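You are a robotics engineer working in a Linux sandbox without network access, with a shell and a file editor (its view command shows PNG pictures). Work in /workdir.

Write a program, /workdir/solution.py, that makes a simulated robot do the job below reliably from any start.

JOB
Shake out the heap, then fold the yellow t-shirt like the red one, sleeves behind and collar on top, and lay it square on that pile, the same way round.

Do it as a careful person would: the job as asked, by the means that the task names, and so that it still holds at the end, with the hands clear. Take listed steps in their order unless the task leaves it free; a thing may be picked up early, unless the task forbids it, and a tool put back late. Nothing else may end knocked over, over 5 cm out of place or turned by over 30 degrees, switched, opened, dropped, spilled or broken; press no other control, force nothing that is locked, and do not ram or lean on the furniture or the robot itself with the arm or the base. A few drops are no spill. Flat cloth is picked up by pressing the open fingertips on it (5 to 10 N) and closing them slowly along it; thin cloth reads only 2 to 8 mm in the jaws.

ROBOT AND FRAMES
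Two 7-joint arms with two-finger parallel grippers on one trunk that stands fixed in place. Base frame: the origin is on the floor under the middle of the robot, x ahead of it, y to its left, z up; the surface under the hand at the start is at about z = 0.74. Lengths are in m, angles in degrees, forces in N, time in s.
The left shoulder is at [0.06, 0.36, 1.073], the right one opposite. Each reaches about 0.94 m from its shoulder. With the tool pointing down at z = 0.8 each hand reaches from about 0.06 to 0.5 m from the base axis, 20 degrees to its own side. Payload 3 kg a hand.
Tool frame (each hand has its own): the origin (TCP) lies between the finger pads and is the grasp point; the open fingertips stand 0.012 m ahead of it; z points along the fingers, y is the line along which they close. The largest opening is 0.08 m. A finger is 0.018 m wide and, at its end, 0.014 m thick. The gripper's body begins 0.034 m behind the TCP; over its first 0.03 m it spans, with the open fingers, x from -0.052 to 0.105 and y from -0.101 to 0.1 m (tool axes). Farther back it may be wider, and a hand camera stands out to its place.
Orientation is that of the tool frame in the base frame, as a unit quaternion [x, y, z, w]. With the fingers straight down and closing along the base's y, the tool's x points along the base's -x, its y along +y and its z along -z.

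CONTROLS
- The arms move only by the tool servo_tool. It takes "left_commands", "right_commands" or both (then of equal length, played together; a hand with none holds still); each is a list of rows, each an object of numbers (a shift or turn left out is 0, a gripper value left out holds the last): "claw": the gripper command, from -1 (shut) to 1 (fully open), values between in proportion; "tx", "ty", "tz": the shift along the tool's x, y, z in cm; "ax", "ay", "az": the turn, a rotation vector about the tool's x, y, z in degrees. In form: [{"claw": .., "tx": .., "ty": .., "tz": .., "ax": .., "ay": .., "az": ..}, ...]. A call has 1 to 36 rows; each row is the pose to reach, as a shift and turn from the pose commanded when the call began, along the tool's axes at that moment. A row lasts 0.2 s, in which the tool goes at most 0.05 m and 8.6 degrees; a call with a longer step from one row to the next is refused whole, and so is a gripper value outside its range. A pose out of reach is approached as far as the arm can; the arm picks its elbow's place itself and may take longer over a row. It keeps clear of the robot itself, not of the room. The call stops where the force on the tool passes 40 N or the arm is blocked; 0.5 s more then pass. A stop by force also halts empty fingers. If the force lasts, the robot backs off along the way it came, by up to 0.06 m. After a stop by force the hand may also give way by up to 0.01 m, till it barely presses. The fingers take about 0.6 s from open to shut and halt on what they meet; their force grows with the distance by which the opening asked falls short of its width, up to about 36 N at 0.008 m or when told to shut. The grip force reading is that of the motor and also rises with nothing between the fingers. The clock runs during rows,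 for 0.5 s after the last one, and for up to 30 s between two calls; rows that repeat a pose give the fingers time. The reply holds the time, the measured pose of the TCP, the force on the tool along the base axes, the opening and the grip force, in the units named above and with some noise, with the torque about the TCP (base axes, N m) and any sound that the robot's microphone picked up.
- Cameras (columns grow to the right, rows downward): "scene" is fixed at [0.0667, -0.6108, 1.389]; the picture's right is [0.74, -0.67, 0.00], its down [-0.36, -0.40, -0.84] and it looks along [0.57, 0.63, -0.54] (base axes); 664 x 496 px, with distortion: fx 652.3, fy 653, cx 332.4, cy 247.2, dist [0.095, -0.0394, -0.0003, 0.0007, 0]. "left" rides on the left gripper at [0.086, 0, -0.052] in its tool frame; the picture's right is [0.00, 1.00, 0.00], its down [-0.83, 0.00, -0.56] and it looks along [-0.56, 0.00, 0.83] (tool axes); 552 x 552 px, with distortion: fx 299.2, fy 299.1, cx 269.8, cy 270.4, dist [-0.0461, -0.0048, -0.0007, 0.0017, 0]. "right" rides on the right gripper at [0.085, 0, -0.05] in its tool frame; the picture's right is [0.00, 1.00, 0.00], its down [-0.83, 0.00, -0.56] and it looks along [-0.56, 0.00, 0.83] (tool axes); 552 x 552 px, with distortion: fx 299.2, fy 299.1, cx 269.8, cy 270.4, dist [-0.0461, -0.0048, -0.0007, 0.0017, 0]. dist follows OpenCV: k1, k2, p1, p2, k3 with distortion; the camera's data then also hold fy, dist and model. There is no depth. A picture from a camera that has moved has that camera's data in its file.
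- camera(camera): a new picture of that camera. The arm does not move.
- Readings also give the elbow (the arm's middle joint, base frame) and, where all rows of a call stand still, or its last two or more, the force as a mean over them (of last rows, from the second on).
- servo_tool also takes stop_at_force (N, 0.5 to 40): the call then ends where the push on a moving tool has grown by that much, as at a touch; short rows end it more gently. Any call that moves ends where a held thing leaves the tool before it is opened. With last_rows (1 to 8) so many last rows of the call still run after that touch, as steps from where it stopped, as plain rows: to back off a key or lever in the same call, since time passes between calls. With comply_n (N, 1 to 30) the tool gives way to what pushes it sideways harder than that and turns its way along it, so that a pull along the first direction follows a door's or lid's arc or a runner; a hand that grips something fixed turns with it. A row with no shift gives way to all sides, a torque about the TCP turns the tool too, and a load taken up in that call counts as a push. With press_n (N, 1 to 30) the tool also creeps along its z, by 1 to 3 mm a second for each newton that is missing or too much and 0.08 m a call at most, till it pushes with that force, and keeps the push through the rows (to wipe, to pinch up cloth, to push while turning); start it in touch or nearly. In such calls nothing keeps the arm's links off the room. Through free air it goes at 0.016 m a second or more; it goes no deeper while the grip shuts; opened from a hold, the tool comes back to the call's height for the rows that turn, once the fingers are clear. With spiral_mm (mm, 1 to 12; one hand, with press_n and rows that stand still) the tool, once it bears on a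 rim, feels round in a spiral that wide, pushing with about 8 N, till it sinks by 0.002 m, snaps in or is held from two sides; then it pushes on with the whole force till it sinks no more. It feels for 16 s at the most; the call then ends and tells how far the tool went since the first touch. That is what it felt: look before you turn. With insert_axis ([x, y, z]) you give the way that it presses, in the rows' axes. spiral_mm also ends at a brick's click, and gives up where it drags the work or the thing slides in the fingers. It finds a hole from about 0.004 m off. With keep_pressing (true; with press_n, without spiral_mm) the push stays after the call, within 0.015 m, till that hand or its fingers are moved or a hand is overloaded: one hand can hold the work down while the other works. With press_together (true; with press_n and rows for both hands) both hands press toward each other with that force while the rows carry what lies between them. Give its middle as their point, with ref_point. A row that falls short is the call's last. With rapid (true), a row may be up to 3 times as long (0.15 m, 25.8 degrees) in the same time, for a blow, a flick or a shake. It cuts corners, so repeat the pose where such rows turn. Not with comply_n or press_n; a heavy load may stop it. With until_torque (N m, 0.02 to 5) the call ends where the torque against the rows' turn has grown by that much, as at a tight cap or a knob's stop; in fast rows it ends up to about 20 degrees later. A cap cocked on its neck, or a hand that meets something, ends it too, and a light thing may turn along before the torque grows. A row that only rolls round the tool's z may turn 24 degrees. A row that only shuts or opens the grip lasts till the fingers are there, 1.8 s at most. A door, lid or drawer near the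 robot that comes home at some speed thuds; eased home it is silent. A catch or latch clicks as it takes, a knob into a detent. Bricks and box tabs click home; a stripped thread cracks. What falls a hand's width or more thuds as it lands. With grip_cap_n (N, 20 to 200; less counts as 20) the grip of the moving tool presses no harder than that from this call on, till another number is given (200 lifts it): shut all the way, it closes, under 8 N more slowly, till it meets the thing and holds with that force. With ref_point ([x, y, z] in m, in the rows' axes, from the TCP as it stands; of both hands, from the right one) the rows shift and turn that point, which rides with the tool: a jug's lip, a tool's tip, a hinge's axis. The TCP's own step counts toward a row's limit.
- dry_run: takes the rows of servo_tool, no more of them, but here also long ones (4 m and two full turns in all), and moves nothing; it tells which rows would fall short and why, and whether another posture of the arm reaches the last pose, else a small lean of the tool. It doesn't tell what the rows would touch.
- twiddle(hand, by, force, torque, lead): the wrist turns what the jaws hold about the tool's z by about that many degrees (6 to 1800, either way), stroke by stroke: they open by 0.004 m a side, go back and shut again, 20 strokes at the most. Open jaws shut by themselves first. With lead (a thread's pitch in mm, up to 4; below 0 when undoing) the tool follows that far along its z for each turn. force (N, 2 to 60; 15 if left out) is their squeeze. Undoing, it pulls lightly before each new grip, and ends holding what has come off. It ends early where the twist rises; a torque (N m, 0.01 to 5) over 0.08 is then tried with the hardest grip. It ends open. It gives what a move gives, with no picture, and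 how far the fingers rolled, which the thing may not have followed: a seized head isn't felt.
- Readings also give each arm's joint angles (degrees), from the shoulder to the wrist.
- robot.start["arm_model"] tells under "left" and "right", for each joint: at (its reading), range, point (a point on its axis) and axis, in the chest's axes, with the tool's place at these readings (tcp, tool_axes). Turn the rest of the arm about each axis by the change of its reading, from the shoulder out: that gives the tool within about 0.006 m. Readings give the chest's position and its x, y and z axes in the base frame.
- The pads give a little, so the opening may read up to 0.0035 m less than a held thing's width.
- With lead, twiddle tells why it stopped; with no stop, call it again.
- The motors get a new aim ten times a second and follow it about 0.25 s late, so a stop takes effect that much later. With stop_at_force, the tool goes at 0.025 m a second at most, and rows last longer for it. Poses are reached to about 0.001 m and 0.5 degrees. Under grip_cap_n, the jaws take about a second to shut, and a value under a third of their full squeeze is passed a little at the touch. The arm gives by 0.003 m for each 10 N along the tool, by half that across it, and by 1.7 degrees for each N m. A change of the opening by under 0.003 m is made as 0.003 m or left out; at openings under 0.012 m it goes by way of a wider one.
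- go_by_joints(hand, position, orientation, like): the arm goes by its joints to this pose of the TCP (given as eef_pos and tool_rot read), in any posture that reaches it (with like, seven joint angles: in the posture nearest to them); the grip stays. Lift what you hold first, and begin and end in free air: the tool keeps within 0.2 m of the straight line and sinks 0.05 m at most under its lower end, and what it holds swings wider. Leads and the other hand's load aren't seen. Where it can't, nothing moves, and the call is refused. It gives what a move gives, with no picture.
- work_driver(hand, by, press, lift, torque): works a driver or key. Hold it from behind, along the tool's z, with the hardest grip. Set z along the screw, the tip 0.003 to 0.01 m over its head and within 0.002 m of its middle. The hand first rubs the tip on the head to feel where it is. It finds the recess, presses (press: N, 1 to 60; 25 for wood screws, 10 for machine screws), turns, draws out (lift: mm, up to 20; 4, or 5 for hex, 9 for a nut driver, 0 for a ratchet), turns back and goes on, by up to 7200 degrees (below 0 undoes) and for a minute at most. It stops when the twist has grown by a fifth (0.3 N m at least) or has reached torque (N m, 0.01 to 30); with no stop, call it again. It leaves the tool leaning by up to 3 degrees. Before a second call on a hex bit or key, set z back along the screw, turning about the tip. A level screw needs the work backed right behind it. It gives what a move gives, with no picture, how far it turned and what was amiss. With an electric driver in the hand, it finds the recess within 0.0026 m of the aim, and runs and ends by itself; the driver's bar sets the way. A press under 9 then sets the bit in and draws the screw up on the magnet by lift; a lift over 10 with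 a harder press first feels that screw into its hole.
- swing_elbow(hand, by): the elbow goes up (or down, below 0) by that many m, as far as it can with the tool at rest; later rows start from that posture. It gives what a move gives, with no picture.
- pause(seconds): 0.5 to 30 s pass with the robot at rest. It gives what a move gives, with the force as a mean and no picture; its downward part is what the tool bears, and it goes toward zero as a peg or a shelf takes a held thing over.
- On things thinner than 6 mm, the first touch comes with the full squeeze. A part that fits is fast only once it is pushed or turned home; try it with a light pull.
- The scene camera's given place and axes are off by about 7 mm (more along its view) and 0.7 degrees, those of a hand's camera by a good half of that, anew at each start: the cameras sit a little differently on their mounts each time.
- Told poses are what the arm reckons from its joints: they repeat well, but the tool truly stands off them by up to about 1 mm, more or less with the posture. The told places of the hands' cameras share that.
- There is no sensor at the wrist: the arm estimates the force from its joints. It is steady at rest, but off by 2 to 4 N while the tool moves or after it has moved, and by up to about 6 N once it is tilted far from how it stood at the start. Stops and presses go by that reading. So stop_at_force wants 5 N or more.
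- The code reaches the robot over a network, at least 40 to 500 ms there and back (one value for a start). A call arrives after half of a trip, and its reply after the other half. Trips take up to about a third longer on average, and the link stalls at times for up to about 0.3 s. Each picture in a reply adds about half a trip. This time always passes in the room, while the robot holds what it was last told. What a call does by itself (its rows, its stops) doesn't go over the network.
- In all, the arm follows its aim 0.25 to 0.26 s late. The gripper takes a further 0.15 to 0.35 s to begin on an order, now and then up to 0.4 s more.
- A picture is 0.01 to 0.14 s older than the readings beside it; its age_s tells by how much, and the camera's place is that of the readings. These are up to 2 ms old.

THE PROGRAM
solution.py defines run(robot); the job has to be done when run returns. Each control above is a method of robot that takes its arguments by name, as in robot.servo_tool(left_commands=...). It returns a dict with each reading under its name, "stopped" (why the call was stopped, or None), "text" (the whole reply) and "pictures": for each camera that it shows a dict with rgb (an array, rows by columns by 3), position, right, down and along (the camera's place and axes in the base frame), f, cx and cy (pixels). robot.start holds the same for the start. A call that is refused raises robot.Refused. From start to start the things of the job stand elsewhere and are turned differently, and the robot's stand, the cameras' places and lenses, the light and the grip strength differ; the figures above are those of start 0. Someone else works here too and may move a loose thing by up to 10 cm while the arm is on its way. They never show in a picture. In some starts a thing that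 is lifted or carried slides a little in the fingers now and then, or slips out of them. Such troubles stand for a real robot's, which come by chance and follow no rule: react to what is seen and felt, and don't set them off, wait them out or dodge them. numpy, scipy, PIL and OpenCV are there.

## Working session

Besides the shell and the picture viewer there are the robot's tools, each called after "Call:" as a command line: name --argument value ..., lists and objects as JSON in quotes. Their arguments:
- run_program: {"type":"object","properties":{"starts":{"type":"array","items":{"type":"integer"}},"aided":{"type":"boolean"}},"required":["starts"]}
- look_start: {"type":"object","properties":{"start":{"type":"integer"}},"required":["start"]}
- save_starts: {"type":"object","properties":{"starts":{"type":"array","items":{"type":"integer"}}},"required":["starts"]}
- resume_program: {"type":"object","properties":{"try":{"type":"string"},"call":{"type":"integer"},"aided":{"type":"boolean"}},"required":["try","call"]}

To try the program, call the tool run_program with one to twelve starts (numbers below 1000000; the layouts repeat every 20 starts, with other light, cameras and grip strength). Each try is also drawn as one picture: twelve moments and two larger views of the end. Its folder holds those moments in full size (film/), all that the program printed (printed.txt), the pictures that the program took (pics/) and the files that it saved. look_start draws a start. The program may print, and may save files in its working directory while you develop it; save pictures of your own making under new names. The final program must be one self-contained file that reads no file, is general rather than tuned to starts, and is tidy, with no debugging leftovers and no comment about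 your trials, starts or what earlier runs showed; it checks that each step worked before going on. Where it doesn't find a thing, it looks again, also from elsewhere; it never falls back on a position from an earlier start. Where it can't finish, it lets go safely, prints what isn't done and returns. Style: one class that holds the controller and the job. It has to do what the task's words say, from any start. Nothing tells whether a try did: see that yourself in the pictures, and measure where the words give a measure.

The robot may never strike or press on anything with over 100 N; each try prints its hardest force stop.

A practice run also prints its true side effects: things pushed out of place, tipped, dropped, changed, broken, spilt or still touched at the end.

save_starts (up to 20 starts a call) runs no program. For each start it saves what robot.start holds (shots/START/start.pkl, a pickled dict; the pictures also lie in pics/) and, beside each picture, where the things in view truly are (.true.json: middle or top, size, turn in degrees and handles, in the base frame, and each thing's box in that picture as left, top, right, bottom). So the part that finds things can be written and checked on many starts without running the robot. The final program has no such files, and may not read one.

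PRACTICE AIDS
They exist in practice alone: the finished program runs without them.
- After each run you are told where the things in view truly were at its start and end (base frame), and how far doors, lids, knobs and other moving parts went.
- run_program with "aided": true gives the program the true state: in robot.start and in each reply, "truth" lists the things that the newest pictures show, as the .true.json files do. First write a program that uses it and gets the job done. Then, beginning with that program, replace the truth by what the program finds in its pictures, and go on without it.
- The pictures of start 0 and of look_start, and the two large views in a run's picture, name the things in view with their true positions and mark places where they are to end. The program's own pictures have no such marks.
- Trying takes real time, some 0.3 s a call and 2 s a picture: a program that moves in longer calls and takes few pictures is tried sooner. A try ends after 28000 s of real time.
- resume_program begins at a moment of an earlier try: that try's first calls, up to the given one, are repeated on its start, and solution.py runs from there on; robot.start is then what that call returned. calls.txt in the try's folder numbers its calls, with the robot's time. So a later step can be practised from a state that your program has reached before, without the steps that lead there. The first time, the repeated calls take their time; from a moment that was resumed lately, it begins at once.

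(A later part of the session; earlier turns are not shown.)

```bash
cd /workdir && wc dev/core.py && cat dev/core.py | sed -n 1,420p
```

```text
  824  5517 46350 dev/core.py
"""Shake out a heaped yellow t-shirt, fold it and lay it square on the pile of folded ones."""
import cv2
import numpy as np
from scipy.interpolate import CubicHermiteSpline
from scipy.ndimage import gaussian_filter1d
from scipy.spatial.transform import Rotation
from scipy.stats import trim_mean

HANDS = ("left", "right")
SIDE = {"left": 1.0, "right": -1.0}
OPEN, SHUT = 1.0, -1.0
TABLE_Z = 0.74
PILE_HEIGHT = 0.042
PACKET_HEIGHT = 0.022
CELL = 0.002                    # m per cell of the top-down map
MAP_X, MAP_Y = (0.12, 1.04), (-0.90, 0.50)
HAND_RIM = [(x, side * y, -0.05) for x, y in ((-0.052, 0.06), (-0.035, 0.102), (0.035, 0.102), (0.115, 0.025))
            for side in (1, -1)]
ELBOW_UP = [15, -7, 0, 143, 0, 44, -75]         # joint angles at the ready place
ELBOW_OUT = [-82, 44, 100, 139, -51, 62, -38]


def norm(v):
    return float(np.linalg.norm(v))


def unit(v):
    return np.asarray(v, float) / max(norm(v), 1e-9)


def across(v):
    """The plane vector v turned a quarter turn to the left."""
    return np.array([-v[1], v[0]])


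def heading(v):
    return float(np.degrees(np.arctan2(v[1], v[0])))


def direction(degrees):
    return np.array([np.cos(np.radians(degrees)), np.sin(np.radians(degrees))])


def wrap(degrees, about=0.0, period=360.0):
    return (degrees - about + period / 2) % period - period / 2 + about


class ShirtFolder:
    """Controller and job. A step that fails raises RuntimeError; heights count from the table."""

    def __init__(self, robot):
        self.robot = robot
        self.state = dict(robot.start)
        chest = np.array(robot.start["chest position"])
        self.shoulder = {h: chest + robot.start["arm_model"][h]["point"][0] for h in HANDS}
        self.yaw = {h: 0.0 for h in HANDS}
        self.lean = {h: np.zeros(2) for h in HANDS}
        self.grid = np.stack(np.meshgrid(np.arange(*MAP_X, CELL), np.arange(*MAP_Y, CELL), indexing="ij"), -1)
        self.near = self.far = self.left = self.middle = None
        self.camera_tilt = np.zeros(3)                      # how far the right camera sees amiss, per m of height
        self.doubted = None                                 # a mask that a closer look did not bear out
        self.pile = self.home = self.pile_size = None       # the pile's and its home's (centre, heading)
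        self.stacked = False

    # ------------------------------------------------------------------ motion

    @staticmethod
    def attitude(yaw, lean):
        """Fingers down, turned by yaw about the vertical, their tips then leant along a plane vector (degrees)."""
        return (Rotation.from_rotvec([lean[1], -lean[0], 0.0], degrees=True)
                * Rotation.from_euler("z", yaw, degrees=True) * Rotation.from_quat([0, 1, 0, 0]))

    @staticmethod
    def claw(opening):
        return opening / 0.04 - 1.0

    @staticmethod
    def over(point, height):
        return np.array([point[0], point[1], TABLE_Z + height])

    def place(self, hand):
        return np.array(self.state[hand + "_eef_pos"])

    def holds(self, hand):
        return 0.0012 < self.state[hand + "_finger_gap"] < 0.02

    def lean_to_reach(self, hand, point, lean=(0.0, 0.0), most=40):
        """The lean nearest to the wished one that keeps the wrist within the arm's range, or None."""
        out = unit(point[:2] - self.shoulder[hand][:2])
        for extra in sorted(range(-most, most + 1), key=abs):
            trial = np.asarray(lean) + extra * out
            cos, sin = direction(norm(trial))
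            axis = np.r_[unit(trial) * sin, -cos]
            arm = point - 0.207 * axis - self.shoulder[hand]
            if 0.235 < np.hypot(arm @ axis, norm(arm - (arm @ axis) * axis) - 0.088) < 0.705:
                return trial
        return None

    def into_wall(self, pose):
        """How far a hand at a pose would reach into the wall, or into the door that stands out beside the table."""
        if self.far is None:
            return 0.0
        rim = pose[:3] + self.attitude(pose[3], pose[4:]).apply(HAND_RIM)
        wall = self.far - np.interp(rim[:, 1] - self.left, [0.015, 0.04, 0.10], [0.008, 0.125, 0.16])
        return max(0.0, float((rim[:, 0] - wall).max()))

    @staticmethod
    def between(start, goal, step):
        """Evenly spaced poses after start up to goal; both hold x, y, z, yaw and lean for each hand."""
        turn = 160.0 * step if step < 0.05 else 22.0
        rows = max(max(norm(change[:3]) / step, norm(change[3:]) / turn) for change in goal - start)
        count = max(1, int(np.ceil(rows - 1e-6)))
        return [start + (goal - start) * i / count for i in range(1, count + 1)]

    def move(self, ways, step=0.11, settle=1, **options):
        """Lead the hands together through waypoints (dicts with any of at, yaw, lean and claw)."""
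        hands = list(ways)
        wish = last = np.array([np.r_[self.place(h), self.yaw[h], self.lean[h]] for h in hands])
        rows = []
        for k in range(max(map(len, ways.values()))):
            points = [way[min(k, len(way) - 1)] for way in ways.values()]
            goal = np.array([np.r_[point.get("at", old[:3]), point.get("yaw", old[3]), point.get("lean", old[4:])]
                             for point, old in zip(points, wish)])
            for poses in self.between(wish, goal, step):
                for hand, pose in zip(hands, poses):
                    lean = self.lean_to_reach(hand, pose[:3], pose[4:])
                    if lean is not None:
                        pose[4:] = lean
                    pose[0] -= self.into_wall(pose)
                rows += [(part, [point.get("claw") for point in points]) for part in self.between(last, poses, step)]
                last = poses
            wish = goal
        rows += rows[-1:] * settle
        if step >= 0.05:
            options["rapid"] = True
        return all(self.play(hands, rows[first:first + 36], options) for first in range(0, len(rows), 36))

    def go(self, ways, **options):
        if not self.move(ways, **options):
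            raise RuntimeError("a move was cut short")

    def play(self, hands, rows, options):
        """One servo call through poses given in the base frame; tells whether it ran to its end."""
        commands = {}
        for i, hand in enumerate(hands):
            back = Rotation.from_quat(self.state[hand + "_tool_rot"]).inv()
            commands[hand + "_commands"] = []
            for poses, claws in rows:
                shift = back.apply(poses[i, :3] - self.place(hand)) * 100.0
                turn = (back * self.attitude(poses[i, 3], poses[i, 4:])).as_rotvec(degrees=True)
                row = dict(zip(("tx", "ty", "tz", "ax", "ay", "az"), map(float, [*shift, *turn])))
                if claws[i] is not None:
                    row["claw"] = float(claws[i])
                commands[hand + "_commands"].append(row)
        reply = self.robot.servo_tool(**commands, **options)
        self.state.update(reply)
        for i, hand in enumerate(hands):
            self.read_attitude(hand, [poses[i] for poses, _ in rows])
        return not reply["stopped"] and "out of reach" not in reply["text"]

    def read_attitude(self, hand, path):
        """Yaw and lean from the measured orientation, the yaw counted on from the nearest pose of the path."""
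        measured = Rotation.from_quat(self.state[hand + "_tool_rot"])
        axis = measured.apply([0, 0, 1])
        self.lean[hand] = unit(axis[:2]) * np.degrees(np.arccos(np.clip(-axis[2], -1, 1)))
        yaw = heading((measured.inv() * self.attitude(0.0, self.lean[hand])).apply([1, 0, 0]))
        nearest = min(path[::-1], key=lambda pose: norm(pose[:3] - self.place(hand)) + abs(wrap(pose[3] - yaw)) / 500)
        self.yaw[hand] = wrap(yaw, nearest[3])

    @staticmethod
    def rest(hand):
        return dict(at=[0.38, SIDE[hand] * 0.42, 1.10], yaw=-SIDE[hand] * 45.0, lean=(0, 0), claw=OPEN)

    def get_ready(self, **postures):
        """Bring the arms into known postures over the table; an elbow held out lets the hands work close together."""
        ready = {h: dict(at=[0.5, SIDE[h] * 0.24, 0.97], yaw=-SIDE[h] * 90.0, lean=(0, 0)) for h in postures}
        self.go({h: [pose] for h, pose in ready.items()})
        for hand, joints in postures.items():
            if np.abs(np.subtract(self.state[hand + "_joint angles"], joints)).max() > 15:
                orientation = self.attitude(ready[hand]["yaw"], (0, 0)).as_quat().tolist()
                self.state.update(self.robot.go_by_joints(hand=hand, position=ready[hand]["at"],
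                                                          orientation=orientation, like=joints))

    # -------------------------------------------------------------- perception

    def picture(self, camera):
        return self.robot.camera(camera=camera)["pictures"][camera]

    def look(self, point, height, facing=1):
        """A picture of the right hand's camera from over a point, facing ahead (1) or back (-1)."""
        rise = self.place("right")
        rise[2] = max(rise[2], TABLE_Z + 0.2)
        view = dict(at=self.over(point, height), yaw=90.0 - 90.0 * facing, lean=(-15 * facing, 0), claw=OPEN)
        ways = {"left": [self.rest("left")], "right": [dict(at=rise), view]}
        if not self.move(ways):
            for hand in HANDS:
                self.state.update(self.robot.swing_elbow(hand=hand, by=0.15))
            self.go(ways)
        picture = self.picture("right")
        error = facing * self.camera_tilt * (picture["position"][2] - TABLE_Z)
        return {**picture, "position": picture["position"] - error}

    def overview(self, shift=(0.0, 0.0)):
        return self.look(np.array([min(self.near + 0.24, 0.57), self.middle - 0.04]) + shift, 0.49)

    def top_view(self, picture, height, grid=None):
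        """The picture laid onto a level plane; black where it shows nothing."""
        grid = self.grid if grid is None else grid
        offset = np.concatenate([grid, np.full(grid.shape[:2] + (1,), TABLE_Z + height)], -1) - picture["position"]
        depth = np.maximum(offset @ picture["along"], 1e-3)
        x, y = offset @ picture["right"] / depth, offset @ picture["down"] / depth
        k1, k2, p1, p2, k3 = picture.get("dist", np.zeros(5))
        r2 = np.minimum(x * x + y * y, 3.0)
        radial = 1 + r2 * (k1 + r2 * (k2 + r2 * k3))
        column = picture["f"] * (x * radial + 2 * p1 * x * y + p2 * (r2 + 2 * x * x)) + picture["cx"]
        row = picture.get("fy", picture["f"]) * (y * radial + p1 * (r2 + 2 * y * y) + 2 * p2 * x * y) + picture["cy"]
        view = cv2.remap(picture["rgb"], column.astype(np.float32), row.astype(np.float32), cv2.INTER_LINEAR)
        return view.astype(np.float32)

    def colours(self, picture, height):
        """Top-down masks of the green mat and of yellow and red cloth."""
        r, g, b = np.moveaxis(cv2.GaussianBlur(self.top_view(picture, height), (0, 0), 0.6) + 1.0, -1, 0)
        lit = r + g + b > 60
        return dict(green=lit & (g > 1.1 * r) & (g > 0.9 * b),
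                    yellow=lit & (r > 0.97 * g) & ((g - b > 0.39 * r) | (g > 235) & (b < 0.75 * g)),
                    red=lit & (g < 0.55 * r) & (b > 0.6 * g) & (b < 0.7 * r))

    @staticmethod
    def largest(mask, opening=3):
        """The largest connected piece of a mask, without holes."""
        mask = cv2.morphologyEx(mask.astype(np.uint8), cv2.MORPH_OPEN, np.ones((opening, opening), np.uint8))
        outlines, _ = cv2.findContours(mask, cv2.RETR_EXTERNAL, cv2.CHAIN_APPROX_NONE)
        piece = np.zeros_like(mask)
        if outlines:
            cv2.drawContours(piece, [max(outlines, key=cv2.contourArea)], -1, 1, -1)
        return piece.astype(bool)

    def outline(self, mask):
        """Points along the rim of a mask, running with the mask on their left."""
        outlines, _ = cv2.findContours(mask.astype(np.uint8), cv2.RETR_EXTERNAL, cv2.CHAIN_APPROX_NONE)
        cells = max(outlines, key=len)[:, 0]
        rim = self.grid[cells[:, 1], cells[:, 0]]
        return rim if cv2.contourArea(rim.astype(np.float32), True) > 0 else rim[::-1]

    def sides(self, mask, origin, axis, stations):
        """The right and left limits of a mask at these distances along an axis."""
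        offset = self.grid[mask] - origin
        slices = [(offset @ across(axis))[np.abs(offset @ axis - station) < 0.003] for station in stations]
        return np.array([(part.min(), part.max()) if len(part) else (0.0, 0.0) for part in slices])

    def oblong(self, mask):
        """Centre, heading, length and the reach to both sides along it of a roughly rectangular mask that lies along x."""
        points = self.grid[mask]
        centre, _, angle = cv2.minAreaRect(points.astype(np.float32))
        centre, angle = np.array(centre), wrap(angle, 0.0, 90.0)
        for _ in range(3):
            axis = direction(angle)
            along = (points - centre) @ axis
            stations = np.linspace(along.min() + 0.04, along.max() - 0.04, 15)
            limits = self.sides(mask, centre, axis, stations)
            slope, offset = np.polyfit(stations, limits.mean(1), 1)
            centre = centre + offset * across(axis) + (along.min() + along.max()) / 2 * axis
            angle += np.degrees(np.arctan(slope))
        return dict(centre=centre, heading=angle, length=float(np.ptp(along)), limits=limits * [-1, 1])

    def seam(self, picture, line, depths, height):
        """The contrast of a dark seam that runs beside a line, between two distances to its left."""
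        along = np.gradient(line, axis=0)
        normal = across(along.T).T / (np.linalg.norm(along, axis=1, keepdims=True) + 1e-9)
        depth = np.arange(depths[0] - 0.004, depths[1] + 0.0045, 0.001)
        shade = np.log(self.top_view(picture, height, line[:, None] + normal[:, None] * depth[:, None])[..., 1] + 5)
        parts = np.array([part.mean(0) for part in np.array_split(shade, 7)])
        return float(np.median((np.minimum(parts[:, :-8], parts[:, 8:]) - parts[:, 4:-4]).max(1)))

    def table_edges(self, picture):
        """The near, left and far edge of the mat, or None."""
        mat = self.largest(self.colours(picture, 0.0)["green"], 5)
        if mat.sum() * CELL ** 2 < 0.12:
            return None
        x, y = self.grid[..., 0], self.grid[..., 1]
        columns = np.abs(y[0] - picture["position"][1] - 0.05) < 0.12
        rows = np.abs(x[:, 0] - picture["position"][0] - 0.04) < 0.08
        return np.array([trim_mean(edge, 0.3) for edge in (np.where(mat, x, 9.0).min(0)[columns],
                                                           np.where(mat, y, -9.0).max(1)[rows],
                                                           np.where(mat, x, -9.0).max(0)[columns])])

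    def survey(self):
        """Find the table's edges. Seen from opposite sides they also tell how the camera sits on its mount."""
        for x, y in ((0.45, -0.10), (0.40, -0.05), (0.48, -0.20)):
            back, ahead = (self.table_edges(self.look((x + 0.07 * facing, y), 0.49, facing)) for facing in (-1, 1))
            if back is not None and ahead is not None and norm((ahead - back)[:2]) < 0.05:
                break
        else:
            raise RuntimeError("the table is not in sight")
        error, height = (ahead - back)[:2] / 2, 0.56
        self.camera_tilt[:2] = error * height / (height ** 2 + (ahead[:2] - (x, y)) ** 2)
        self.near, self.left, self.far = ahead - error[[0, 1, 0]]
        self.middle = min(self.left - 0.235, 0.0)

    def cloth_mask(self, picture, height, colour="yellow"):
        """The largest piece of a colour that lies on the table, and not on the wall behind it."""
        x, y = self.grid[..., 0], self.grid[..., 1]
        eye = picture["position"] - (0.0, 0.0, TABLE_Z)
        foot = eye[0] + (x - eye[0]) * eye[2] / (eye[2] - height)
        on_table = (x > self.near - 0.09) & (foot < self.far - 0.012) & (y < self.left + 0.03)
        return self.largest(self.colours(picture, height)[colour] & on_table, 4)

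    def see_shirt(self, height=0.005):
        """A picture of the work place and the shirt's mask in it."""
        for shift in ((0.0, 0.0), (-0.05, 0.08), (0.0, -0.3)):
            picture = self.overview(shift)
            mask = self.cloth_mask(picture, height)
            if mask.sum() * CELL ** 2 > 0.012:
                return picture, mask
        raise RuntimeError("the yellow shirt is not in sight")

    def pile_top(self):
        """The colour and the height of what lies uppermost on the pile."""
        return ("yellow", PILE_HEIGHT + PACKET_HEIGHT) if self.stacked else ("red", PILE_HEIGHT)

    def see_pile(self):
        """Measure the pile from straight above; gives the picture and the mask of its top."""
        colour, height = self.pile_top()
        elsewhere = [(self.near + 0.17, self.middle - y) for y in (0.45, 0.1, 0.65)]
        point = self.pile[0] if self.pile else elsewhere.pop(0)
        for _ in range(6):
            picture = self.look(point, 0.36)
            mask = self.cloth_mask(picture, height, colour)
            if mask.sum() * CELL ** 2 > 0.005:
                top = self.oblong(mask)
                if norm(top["centre"] - point) < 0.09 and 0.17 < top["length"] < 0.3:
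                    self.pile = (top["centre"], top["heading"])
                    self.pile_size = self.pile_size or (top["length"], float(np.median(top["limits"].sum(1))))
                    return picture, mask
                point = top["centre"]
            elif elsewhere:
                point = elsewhere.pop(0)
        raise RuntimeError("the pile is not in sight")

    def has_moved(self, hand, mask, colour, height, point, radius):
        """Whether the hand's camera shows the place round a point otherwise than the mask has it.

        A mask that has come out the same again after such a doubt is trusted.
        """
        if self.doubted is not None and (mask & self.doubted).sum() > 0.85 * (mask | self.doubted).sum():
            self.doubted = None
            return False
        masks = self.colours(self.picture(hand), height)
        seen = (np.linalg.norm(self.grid - point, axis=-1) < radius) & (masks[colour] | masks["green"])
        moved = seen.sum() > 100 and (masks[colour] == mask)[seen].mean() < 0.75
        self.doubted = mask if moved else None
        return moved

    def corners(self, mask):
        """Convex corners of the outline, each with its place, its way inward and its sharpness from 0 to 1."""
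        rim = self.outline(mask)
        arms = [np.roll(rim, shift, 0) - rim for shift in (12, -12)]
        inward = sum(arm / (np.linalg.norm(arm, axis=1, keepdims=True) + 1e-9) for arm in arms) / 2
        convex = (across(arms[1].T).T * arms[0]).sum(1) > 0
        sharp = np.linalg.norm(inward, axis=1) * convex
        found = []
        for i in np.argsort(-sharp):
            if sharp[i] > 0.25 and all(norm(rim[i] - other["at"]) > 0.03 for other in found):
                found.append(dict(at=rim[i], inward=unit(inward[i]), sharp=float(sharp[i]), index=i))
        return found or [dict(at=rim[0], inward=unit(rim.mean(0) - rim[0]), sharp=0.0, index=0)]

    def find_hem(self, picture, mask, corners):
        """The two corners between which a straight edge with the hem's stitching runs, or None."""
        rim = self.outline(mask)
        best, hem = 0.05, None
        for a in corners:
            for b in corners:
                edge = np.roll(rim, -a["index"], 0)[:(b["index"] - a["index"]) % len(rim) + 1]
                chord = b["at"] - a["at"]
                if 0.25 < norm(chord) < 0.36 and np.abs((edge - a["at"]) @ across(unit(chord))).max() < 0.03:
                    line = gaussian_filter1d(edge, 4, axis=0, mode="nearest")[10:-10]
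                    score = self.seam(picture, line, (0.008, 0.023), 0.005) * min(a["sharp"], b["sharp"], 0.6) / 0.6
                    if score > best:
                        best, hem = score, [a, b]
        return hem

    def neck_points(self, mask, origin, axis):
        """The two ends of the collar, which stand out at the end of the mask that the axis points away from."""
        rim = self.outline(mask)
        along, aside = (rim - origin) @ axis, (rim - origin) @ across(axis)
        return [rim[np.argmin(np.where(np.abs(aside - 0.05 * side) < 0.035, along, np.inf))] for side in (1, -1)]

    def flat_shirt(self, mask):
        """Neck, axis and length of a shirt that lies flat in the work place with its collar near, or None."""
        points = self.grid[mask]
        body = points[np.abs(points[:, 0] - points[:, 0].max() + 0.07) < 0.03].mean(0)
        neck = np.array([points[:, 0].min(), points[points[:, 0] < points[:, 0].min() + 0.06, 1].mean()])
        neck = np.mean(self.neck_points(mask, neck, unit(body - neck)), axis=0)
        axis = unit(body - neck)
        length = float(np.percentile((points - neck) @ axis, 99.5))
        body = self.sides(mask, neck, axis, np.linspace(0.22, length - 0.03, 6)) * [-1, 1]
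        sleeves = self.sides(mask, neck, axis, np.linspace(0.09, 0.16, 4)) * [-1, 1]
        collar = self.sides(mask, neck, axis, [0.012]) * [-1, 1]
        flat = (0.405 < length < 0.46 and np.abs(body - 0.158).max() < 0.017 and collar.max() < 0.11
                and sleeves.min() > 0.145 and sleeves.max() < 0.27)
        placed = abs(heading(axis)) < 8 and abs(neck[1] - self.middle) < 0.05 and -0.012 < neck[0] - self.near < 0.045
        return dict(neck=neck, axis=axis, length=length) if flat and placed else None

    def neckline(self, picture, neck, axis, height):
        """The contrast of the deep front neckline below a collar; the axis points down the shirt."""
        cos, sin = direction(np.linspace(-55, 55, 70))
        arc = neck + np.outer(0.06 * sin, across(axis)) - np.outer(0.065 * (1 - cos), axis)
        return max(self.seam(picture, arc + depth * axis + aside * across(axis), (-0.004, 0.004), height)
                   for depth in np.arange(0.056, 0.081, 0.004) for aside in (-0.005, 0.0, 0.005))

    # ---------------------------------------------------------------- gripping

    def pinch(self, grips, mask, opening, thickness=0.005):
        """Press the open fingertips on the cloth and shut them; tells whether all hands hold it.

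        A grip has at, yaw, lean and draw, the way that the jaws' middle goes while they shut.
        """
        claw = self.claw(opening)
        centre = np.mean([grip["at"] for grip in grips.values()], axis=0)
        ways = {h: [self.rest(h)] for h in HANDS}
```

```bash
cd /workdir && sed -n 420,830p dev/core.py
```

```text
        ways = {h: [self.rest(h)] for h in HANDS}
        for hand, grip in grips.items():
            apart = 0.03 * unit(grip["at"] - centre)
            ways[hand] = [dict(at=self.over(grip["at"] + apart, 0.18), yaw=grip["yaw"], lean=grip["lean"], claw=claw),
                          dict(at=self.over(grip["at"], thickness + 0.07)),
                          dict(at=self.over(grip["at"], thickness + 0.025))]
        self.go(ways)
        hand = next(iter(grips))
        if self.has_moved(hand, mask, "yellow", thickness, grips[hand]["at"], 0.045):
            self.go({h: [dict(at=self.place(h) + [0, 0, 0.1])] for h in grips})
            return False
        self.move({h: [dict(at=self.over(grip["at"], thickness + 0.0125))] for h, grip in grips.items()}, step=0.01, settle=0)
        commands = {}
        for hand, grip in grips.items():
            draw = Rotation.from_quat(self.state[hand + "_tool_rot"]).inv().apply([*grip["draw"], 0.0]) * 100.0
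            commands[hand + "_commands"] = [dict(claw=claw)] * 8 + [
                dict(claw=claw + (SHUT - claw) * min(1.0, (i + 1) / 5), az=0.3 * (-1) ** i,
                     tx=draw[0] * min(1.0, i / 5) + 0.03 * (-1) ** i, ty=draw[1] * min(1.0, i / 5)) for i in range(8)]
        self.state.update(self.robot.servo_tool(**commands, press_n=8))
        if all(self.holds(h) for h in grips):
            return True
        self.let_go(grips)
        return False

    @staticmethod
    def edge_grip(edge, inward, inset, opening, yaw, lean=(0.0, 0.0)):
        """A grip whose inner finger stays put while the outer one sweeps the cloth's edge up to it."""
        return dict(at=edge + inward * (inset - opening / 2), yaw=yaw, lean=lean, draw=inward * (opening / 2 - 0.002))

    def let_go(self, hands, wipe=(0.0, 0.0), opening=0.034):
        """Open the fingers, stroke the cloth's edge down along the plane vector wipe, and rise."""
        path = ((0, 0.001), (0, 0.002), (0, 0.003), (0.5, 0.003), (1, 0.008), (1, 0.05), (1, 0.12))
        self.move({h: [dict(at=self.place(h) + np.r_[share * np.asarray(wipe), rise], claw=self.claw(opening))
                       for share, rise in path] for h in hands}, step=0.048, settle=0)

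    def put_down(self):
        """Lower whatever the fingers are shut on to the table, clear of its edges, and let it go."""
        hands = [h for h in HANDS if self.state[h + "_finger_gap"] < 0.02]
        if hands:
            ways = {}
            for hand in hands:
                x, y, z = self.place(hand)
                spot = (np.clip(x, self.near + 0.2, self.near + 0.4), np.clip(y, self.middle - 0.2, self.middle + 0.17))
                ways[hand] = [dict(at=[*spot, max(z, TABLE_Z + 0.15)]), dict(at=self.over(spot, 0.08), lean=(0, 0))]
            self.move(ways, step=0.048)
            self.let_go(hands)

    # --------------------------------------------------------------- spreading

    def carry(self, hands, stations, span, **options):
        """Move the hands as the ends of a level line through stations: its middle, height and heading."""
        return self.move({h: [dict(at=self.over((x, y) + SIDE[h] * span / 2 * direction(line), height),
                                   yaw=line - 90.0 - SIDE[h] * 90.0, lean=(0, 0))
                              for x, y, height, line in stations] for h in hands}, **options)

    def pull_taut(self, station, widest):
        """Part the hands till the cloth between them pulls; gives the span at which it just hangs straight."""
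        free = self.carry(HANDS, [station], widest, step=0.01, settle=0, stop_at_force=6)
        return norm(self.place("left") - self.place("right")) - (0.0 if free else 0.012)

    def spread(self, points, mask, lay):
        """Take the cloth at a point for each hand, pull it taut, shake it and lay it down dragging.

        Held by the hem it is laid "outward" or, after a quarter turn, "sideways"; held anywhere else, "inward".
        Gives where the held corners came to lie, or None.
        """
        hands = list(points)
        chord = points["left"] - points["right"] if len(hands) == 2 else np.array([0.0, 0.3])
        line, span = wrap(heading(chord), 90.0), norm(chord)
        grips = {h: dict(at=points[h], yaw=line - 90.0 - SIDE[h] * 90.0, lean=(0, 0), draw=(0, 0)) for h in hands}
        self.get_ready(left=ELBOW_UP, right=ELBOW_UP if lay == "inward" and span > 0.24 else ELBOW_OUT)
        if not self.pinch(grips, mask, 0.04):
            return None
        x, y = self.near + 0.2, self.middle
        start = np.mean([points[h] - SIDE[h] * chord / 2 for h in hands], axis=0)
        ok = self.carry(hands, np.linspace([*start, 0.12, line], [x, y, 0.43, 90.0], 4), span - 0.005, step=0.08, settle=0)
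        if ok and len(hands) == 2:
            span = self.pull_taut((x, y, 0.43, 90.0), 0.5 if lay == "inward" else 0.305)
        ok = ok and self.carry(hands, [(x, y, z, 90.0) for z in (0.51, 0.40, 0.51, 0.40, 0.45)], span, step=0.14, settle=0)
        if lay == "inward":
            wipe, y = (0.0, 0.0), min(y, self.left - 0.03 - span / 2)
            stations = [(self.near + ahead, y, z, 90.0) for ahead, z in ((0.40, 0.43), (0.39, 0.37), (0.12, 0.07), (0.06, 0.03))]
        elif lay == "outward":
            wipe, first = (0.03, 0.0), max(self.near - 0.06, 0.23)
            stations = [(first, y, 0.41, 90.0), (first, y, 0.33, 90.0),
                        (self.near + 0.315, y, 0.07, 90.0), (self.near + 0.415, y, 0.024, 90.0)]
        else:
            wipe, x = (0.0, 0.03), min(self.near + 0.24, 0.56)
            stations = [*np.linspace([x, y, 0.45, 90.0], [x, -0.21, 0.42, 180.0], 4),
                        (x, -0.08, 0.08, 180.0), (x, 0.0, 0.024, 180.0)]
        if not (ok and self.carry(hands, stations, span, step=0.07)):
            self.put_down()
            return None
        released = [self.place(h)[:2] + wipe for h in hands]
        self.let_go(hands, wipe, 0.04)
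        return released

    def can_take(self, hand, point):
        inside = self.near + 0.012 < point[0] < self.far - 0.1
        clear = point[1] > self.middle - (0.24 if point[0] > self.near + 0.25 else 0.36)
        return inside and clear and self.lean_to_reach(hand, self.over(point, 0.014), most=18) is not None

    def arms_pass(self, points):
        """Whether each hand keeps to its own side of the other arm."""
        for hand, other in (HANDS, HANDS[::-1]):
            arm, offset = points[other] - self.shoulder[other][:2], points[hand] - self.shoulder[other][:2]
            if offset @ arm < arm @ arm and SIDE[hand] * offset @ across(unit(arm)) < 0.07:
                return False
        return norm(points["left"] - points["right"]) > 0.16

    def share_out(self, pair, inset, line=90.0):
        """Give each hand one of two corners, so that from right to left they lie about along line; None if out of reach."""
        spots = sorted((corner["at"] + inset * corner["inward"] for corner in pair), key=lambda at: -at @ direction(line))
        for hands in (HANDS, HANDS[::-1]):
            points = {h: spots[hands.index(h)] for h in HANDS}
            if self.arms_pass(points) and all(self.can_take(h, at) for h, at in points.items()):
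                return points
        return None

    def guess_grips(self, corners, inset, released):
        """Corners that are likely to open the cloth: far apart, and one of them far from where it was held last."""
        def promise(pair):
            hung = max(abs(corner["at"][0] - released[0][0]) for corner in pair) if released else 0.0
            return norm(pair[0]["at"] - pair[1]["at"]) + 0.05 * sum(corner["sharp"] for corner in pair) + 2.0 * hung

        pairs = sorted(((a, b) for i, a in enumerate(corners) for b in corners[:i]), key=promise, reverse=True)
        return next(filter(None, (self.share_out(pair, inset) for pair in pairs[:4])), None)

    def single_grip(self, mask, corners, inset):
        """The most outlying corner that a hand can take, or else the cloth's nearest part."""
        points = self.grid[mask]
        centre = points.mean(0)
        spots = [corner["at"] + inset * corner["inward"] for corner in corners]
        spots.sort(key=lambda at: -norm(at - centre))
        spots.append(points[np.argmin(np.linalg.norm(points - (self.near + 0.2, self.middle), axis=1))])
        for at in spots:
            hand = "left" if at[1] > self.middle else "right"
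            if self.can_take(hand, at):
                return {hand: at}
        raise RuntimeError("the yellow shirt is out of reach")

    def lay_flat(self):
        """Spread the shirt till it lies flat on its front, the collar toward the robot."""
        released, last, misses, turned = None, "inward", 0, False
        for _ in range(16):
            picture, mask = self.see_shirt()
            shirt = self.flat_shirt(mask)
            if shirt:
                neck = shirt["neck"] + 0.05 * shirt["axis"]
                if self.neckline(self.look(neck, 0.26), shirt["neck"], shirt["axis"], 0.005) < 0.033:
                    return {**shirt, "turned": turned}
                released = [shirt["neck"] + shirt["length"] * shirt["axis"] + side * across(shirt["axis"])
                            for side in (0.16, -0.16)]
            corners = self.corners(mask)
            hem = self.find_hem(picture, mask, corners)
            if not hem and (shirt or last != "inward"):
                hem = [max(corners, key=lambda corner: 0.03 * corner["sharp"] - norm(corner["at"] - at)) for at in released]
                if max(norm(corner["at"] - at) for corner, at in zip(hem, released)) > 0.07:
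                    hem = None
            inset = 0.022 + 0.008 * min(misses, 2)
            points = hem and self.share_out(hem, inset, 0.0 if last == "sideways" else 90.0)
            lay = "inward" if not points else "sideways" if shirt else "outward"
            points = points or self.guess_grips(corners, inset, released)
            if not points or misses > 2:
                points, lay = self.single_grip(mask, corners, inset), "inward"
            try:
                result = self.spread(points, mask, lay)
            except RuntimeError:
                result = None
            if result:
                released, last, misses = result, lay, 0
                turned = lay == "sideways" or turned and lay == "outward"
            else:
                misses += 1
        raise RuntimeError("the shirt does not come to lie flat")

    # ----------------------------------------------------------------- folding

    def flap(self, folds, mask, inset, rise, end, lean=0.0, thickness=0.005):
        """Carry edges of the cloth in an arc to their targets. folds: hand -> (edge, target, yaw)."""
        opening = inset + 0.005
        ways, grips = {}, {}
        for hand, (edge, target, yaw) in folds.items():
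            way, radius = unit(target - edge), norm(target - edge) / 2 - inset
            grips[hand] = self.edge_grip(edge, way, inset, opening, yaw, (0.0, -SIDE[hand] * lean))
            ways[hand] = [dict(at=self.over((edge + target) / 2 - way * radius * direction(angle)[0],
                                            0.016 + end * angle / 180 + rise * radius * direction(angle)[1]),
                               lean=grips[hand]["lean"]) for angle in range(30, 181, 30)]
        if self.pinch(grips, mask, opening, thickness):
            self.go(ways, step=0.045 if len(folds) == 2 else 0.03)
            if not all(self.holds(h) for h in folds):
                raise RuntimeError("the cloth slipped out of the fingers")
            self.let_go(folds, 0.04 * way, 0.03)

    def fold_side(self, hand, shirt, mask, part):
        """Fold one side's "hem" or "sleeve" in over the back, or tuck in a "tip" that sticks out.

        Tells whether there was anything to do. On a shirt that was turned over the sleeves lie doubled on top
        and spring back a little, so they are folded deeper.
        """
        neck, axis, out = shirt["neck"], shirt["axis"], SIDE[hand] * across(shirt["axis"])
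        stations = {"hem": [shirt["length"] - 0.04], "sleeve": [0.135, 0.145], "tip": np.linspace(0.05, 0.23, 19)}[part]
        reach = np.abs(self.sides(mask, neck, axis, stations)[:, int(hand == "left")])
        station, width = stations[reach.argmax()], reach.max() - 0.003
        fold = self.pile_size[1] / 2 + 0.004
        if part == "tip":
            fold = np.abs(self.sides(mask, neck, axis, [0.25, 0.28])[:, int(hand == "left")]).mean()
            needed, inset, target = width > fold + 0.012, np.clip(width - fold, 0.018, 0.03), station * axis
        elif part == "sleeve":
            needed, inset = width > fold + 0.045, 0.03
            target = 0.11 * axis + (2 * (fold - 0.007 * shirt["turned"]) - width) * out
        else:
            needed, inset, target = width > fold + 0.04, 0.03, station * axis + (2 * fold - width) * out
        if needed:
            self.flap({hand: (neck + station * axis + width * out, neck + target, heading(axis))}, mask, inset, 0.85, 0.012)
        return needed

    def fold_sides(self, shirt):
        """Fold both sides in over the back, first at the hem and then at the sleeves."""
        self.get_ready(right=ELBOW_UP)
        for _ in range(7):
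            _, mask = self.see_shirt()
            if norm(np.mean(self.neck_points(mask, shirt["neck"], shirt["axis"]), axis=0) - shirt["neck"]) > 0.025:
                raise RuntimeError("the shirt has shifted")
            if not any(sum(self.fold_side(hand, shirt, mask, part) for hand in HANDS) for part in ("hem", "sleeve", "tip")):
                return

    def check_shape(self, picture, height, lengths, slack):
        """Measure the folded shirt, and make sure that it has the pile's width, straight sides and its collar in the middle."""
        mask = self.cloth_mask(picture, height)
        shape = self.oblong(mask)
        excess = shape["limits"] - self.pile_size[1] / 2
        if not (-0.005 - slack < np.median(excess.sum(1)) < 0.027 + slack and lengths[0] - slack < shape["length"] < lengths[1] + slack):
            raise RuntimeError("the fold has not the size of the pile")
        if (excess.max(0) - np.median(excess, axis=0)).max() > 0.013 + slack or np.ptp(excess.sum(1)) > 0.035 + slack:
            raise RuntimeError("the fold is not square")
        return {**shape, "mask": mask}

    def fold_across(self, slack):
        """Carry the collar end over the hem, which brings the front up."""
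        for _ in range(4):
            picture, mask = self.see_shirt(0.012)
            if self.oblong(mask)["length"] < 0.39:
                return self.check_shape(picture, PACKET_HEIGHT, self.pile_size[0] + np.array([-0.022, 0.03]), slack + 0.004)
            strip = self.check_shape(picture, 0.012, (0.39, 0.47), slack)
            axis = direction(strip["heading"])
            half = strip["length"] / 2 * axis
            folds = {h: (strip["centre"] - half + 0.015 * axis + SIDE[h] * 0.07 * across(axis),
                         strip["centre"] + half + 0.014 * axis + SIDE[h] * 0.073 * across(axis),
                         strip["heading"] - SIDE[h] * 90.0) for h in HANDS}
            self.get_ready(left=ELBOW_UP, right=ELBOW_OUT)
            self.flap(folds, mask, 0.036, 0.6, 0.018, lean=8.0, thickness=0.008)
        raise RuntimeError("the collar end cannot be picked up")

    # ---------------------------------------------------------------- stacking

    def push_pose(self, centre, angle, side, gap, height):
        """The right hand with its open fingertips beside the pile, to push it to the left (1) or the right (-1)."""
        way, lean = side * across(direction(angle)), 12.0 if side > 0 else 27.0
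        cos, sin = direction(lean)
        behind = self.pile_size[1] / 2 + 0.011 + gap + 0.009 * cos + 0.012 * sin
        return dict(at=self.over(centre - behind * way, height + 0.012 * cos + 0.009 * sin),
                    yaw=angle - side * 90.0, lean=lean * way, claw=OPEN)

    def push_pile(self, mask, goal, angle):
        """Steer the pile to a place, always pushing square to its side."""
        (start, turned), side = self.pile, np.sign(goal[1] - self.pile[0][1])
        ends = sorted([(start[1], start[0], turned), (goal[1], goal[0], angle)])
        y, x, angles = np.transpose(ends)
        course = CubicHermiteSpline(y, x, -np.tan(np.radians(angles)))
        poses = [(np.array([course(at), at]), -np.degrees(np.arctan(course(at, 1))))
                 for at in np.linspace(start[1], goal[1], 2 + int(abs(goal[1] - start[1]) / 0.04))]
        self.go({"right": [self.push_pose(*poses[0], side, 0.025, height) for height in (0.18, 0.075)]})
        if self.has_moved("right", mask, *self.pile_top(), start, 0.15):
            return
        self.home = self.home or self.pile
        if self.move({"right": [self.push_pose(*poses[0], side, gap, 0.002) for gap in (0.025, 0.008)]}, step=0.018, settle=0):
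            self.move({"right": [self.push_pose(*pose, side, 0.0, 0.002) for pose in poses[1:]]}, step=0.016)
        back = np.r_[-side * across(direction(self.yaw["right"] + side * 90.0)), 0.0]
        self.pile = (self.place("right")[:2] - 0.11 * back[:2], angle)
        self.go({"right": [dict(at=self.place("right") + 0.02 * back + [0, 0, 0.01]),
                           dict(at=self.place("right") + 0.03 * back + [0, 0, 0.15])]}, step=0.048, settle=0)

    def slide_pile(self, goal, angle, tolerance, run_up):
        """Slide the pile to a place; where it is too near to be steered, it is first backed off by run_up."""
        self.get_ready(right=ELBOW_UP)
        for _ in range(8):
            picture, mask = self.see_pile()
            miss, turn = np.abs(goal - self.pile[0]), abs(angle - self.pile[1])
            if miss.max() < tolerance and turn < 300.0 * tolerance:
                return picture
            if miss[1] > 3.0 * miss[0] + 0.005 * turn:
                self.push_pile(mask, goal, angle)
            else:
                self.push_pile(mask, goal + (0.0, run_up), angle)
        raise RuntimeError("the pile does not slide to its place")

    def fetch_pile(self, packet):
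        """Slide the pile in front of the folded shirt, where both hands reach it."""
        goal = packet["centre"] - (packet["length"] / 2 + 0.165) * direction(packet["heading"])
        self.slide_pile(np.array([max(goal[0], self.near + 0.055), goal[1]]), packet["heading"], 0.022, -0.22)

    def stack(self):
        """Take the folded shirt by the corners of its fold and draw it onto the pile."""
        for _ in range(3):
            picture, mask = self.see_shirt(0.015)
            packet = self.oblong(mask)
            axis = direction(packet["heading"])
            fold = packet["centre"] - packet["length"] / 2 * axis
            grips = {h: self.edge_grip(fold + SIDE[h] * 0.07 * across(axis), axis, 0.028, 0.036,
                                       packet["heading"] - SIDE[h] * 90.0, (0.0, -SIDE[h] * 8.0)) for h in HANDS}
            self.get_ready(left=ELBOW_UP, right=ELBOW_OUT)
            if self.pinch(grips, mask, 0.036, 0.012):
                break
        else:
            raise RuntimeError("the folded shirt cannot be picked up")
        pile = self.oblong(self.cloth_mask(picture, PILE_HEIGHT, "red"))
        self.pile, way = (pile["centre"], pile["heading"]), direction(pile["heading"])
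        end = pile["centre"] - (self.pile_size[0] / 2 - 0.011) * way
        half = norm(self.place("left") - self.place("right")) / 2 + 0.002
        self.go({h: [dict(at=self.place(h) + [0.0, 0.0, 0.05]), dict(at=self.place(h) + [-0.02, 0.0, 0.085])]
                 + [dict(at=self.over(end + ahead * way + SIDE[h] * half * across(way), PILE_HEIGHT + height),
                         yaw=pile["heading"] - SIDE[h] * 90.0, lean=grips[h]["lean"])
                    for ahead, height in ((0.10, 0.065), (0.042, 0.05), (0.0, 0.026))] for h in HANDS}, step=0.03)
        self.let_go(HANDS, opening=0.04)

    def check_stack(self, slack):
        """Make sure that the shirt covers the pile, neatly folded and with its collar on top."""
        self.stacked = False
        picture, height = self.look(self.pile[0], 0.36), PILE_HEIGHT + PACKET_HEIGHT - 0.004
        packet = self.check_shape(picture, height, self.pile_size[0] + np.array([-0.012, 0.028]), slack + 0.002)
        way = direction(packet["heading"])
        red = self.grid[self.colours(picture, PILE_HEIGHT)["red"]] - packet["centre"]
        beyond = (np.abs(red @ np.c_[way, across(way)]) - np.divide(self.pile_size, 2)).max(1)
        if np.count_nonzero((beyond > 0.016 + slack) & (beyond < 0.1)) > 25:
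            raise RuntimeError("the shirt does not lie square on the pile")
        neck = np.mean(self.neck_points(packet["mask"], packet["centre"], -way), axis=0)
        if (abs((neck - packet["centre"]) @ across(way)) > 0.018 + slack
                or self.neckline(picture, neck, -way, height + 0.004) < 0.045 - slack):
            raise RuntimeError("the collar does not show in the middle")
        self.stacked = True

    def uncover_pile(self):
        """Lift a badly laid shirt from the pile, back to the work place."""
        for _ in range(4):
            mask = self.cloth_mask(self.look(self.pile[0], 0.36), PILE_HEIGHT + 0.012)
            points = self.grid[cv2.erode(mask.astype(np.uint8), np.ones((11, 11), np.uint8)) > 0]
            distance = np.linalg.norm(points - self.pile[0], axis=1)
            if not (distance < 0.095).any():
                return
            self.get_ready(right=ELBOW_UP)
            grip = dict(at=points[distance.argmin()], yaw=0.0, lean=(0, 0), draw=(0, 0))
            if self.pinch({"right": grip}, mask, 0.04, PILE_HEIGHT + 0.01):
                spot = (self.near + 0.38, self.middle)
                self.move({"right": [dict(at=self.over(at, height)) for at, height in
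                                     ((grip["at"], 0.42), (spot, 0.42), (spot, 0.1))]}, step=0.07)
                self.let_go(["right"])
        raise RuntimeError("the shirt lies badly on the pile")

    # --------------------------------------------------------------------- job

    def restore_pile(self):
        """Have the pile where it stood at first, with nothing on it but a neatly folded shirt."""
        if self.pile is None:
            self.survey()
            self.see_pile()
        elif not self.stacked:
            self.uncover_pile()
        if self.home:
            self.slide_pile(*self.home, 0.025, 0.22)
            self.home = None

    def finish(self, slack):
        """Do what is left of the job; slack widens the tolerances."""
        self.restore_pile()
        if not self.stacked:
            self.fold_sides(self.lay_flat())
            self.fetch_pile(self.fold_across(slack))
            self.stack()
            self.check_stack(slack)
            self.restore_pile()
        self.check_stack(slack + 0.004)

    def succeeds(self, step, *arguments):
        """Run a step; after a failure the hands let go."""
        try:
            step(*arguments)
            return True
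        except (RuntimeError, self.robot.Refused) as trouble:
            print("Trouble:", trouble)
            self.put_down()
            return False

    def do_job(self):
        if any(self.succeeds(self.finish, slack) for slack in (0.0, 0.0, 0.003, 0.006, 0.012)):
            print("Done: the yellow t-shirt lies folded on the pile.")
        else:
            print("Not done: the yellow t-shirt does not lie neatly folded on the pile.")
            if not self.succeeds(self.restore_pile):
                print("Not done: the pile may not stand where it stood.")
        self.move({h: [dict(at=self.place(h) + [0, 0, 0.03]), self.rest(h)] for h in HANDS})


def run(robot):
    ShirtFolder(robot).do_job()
```

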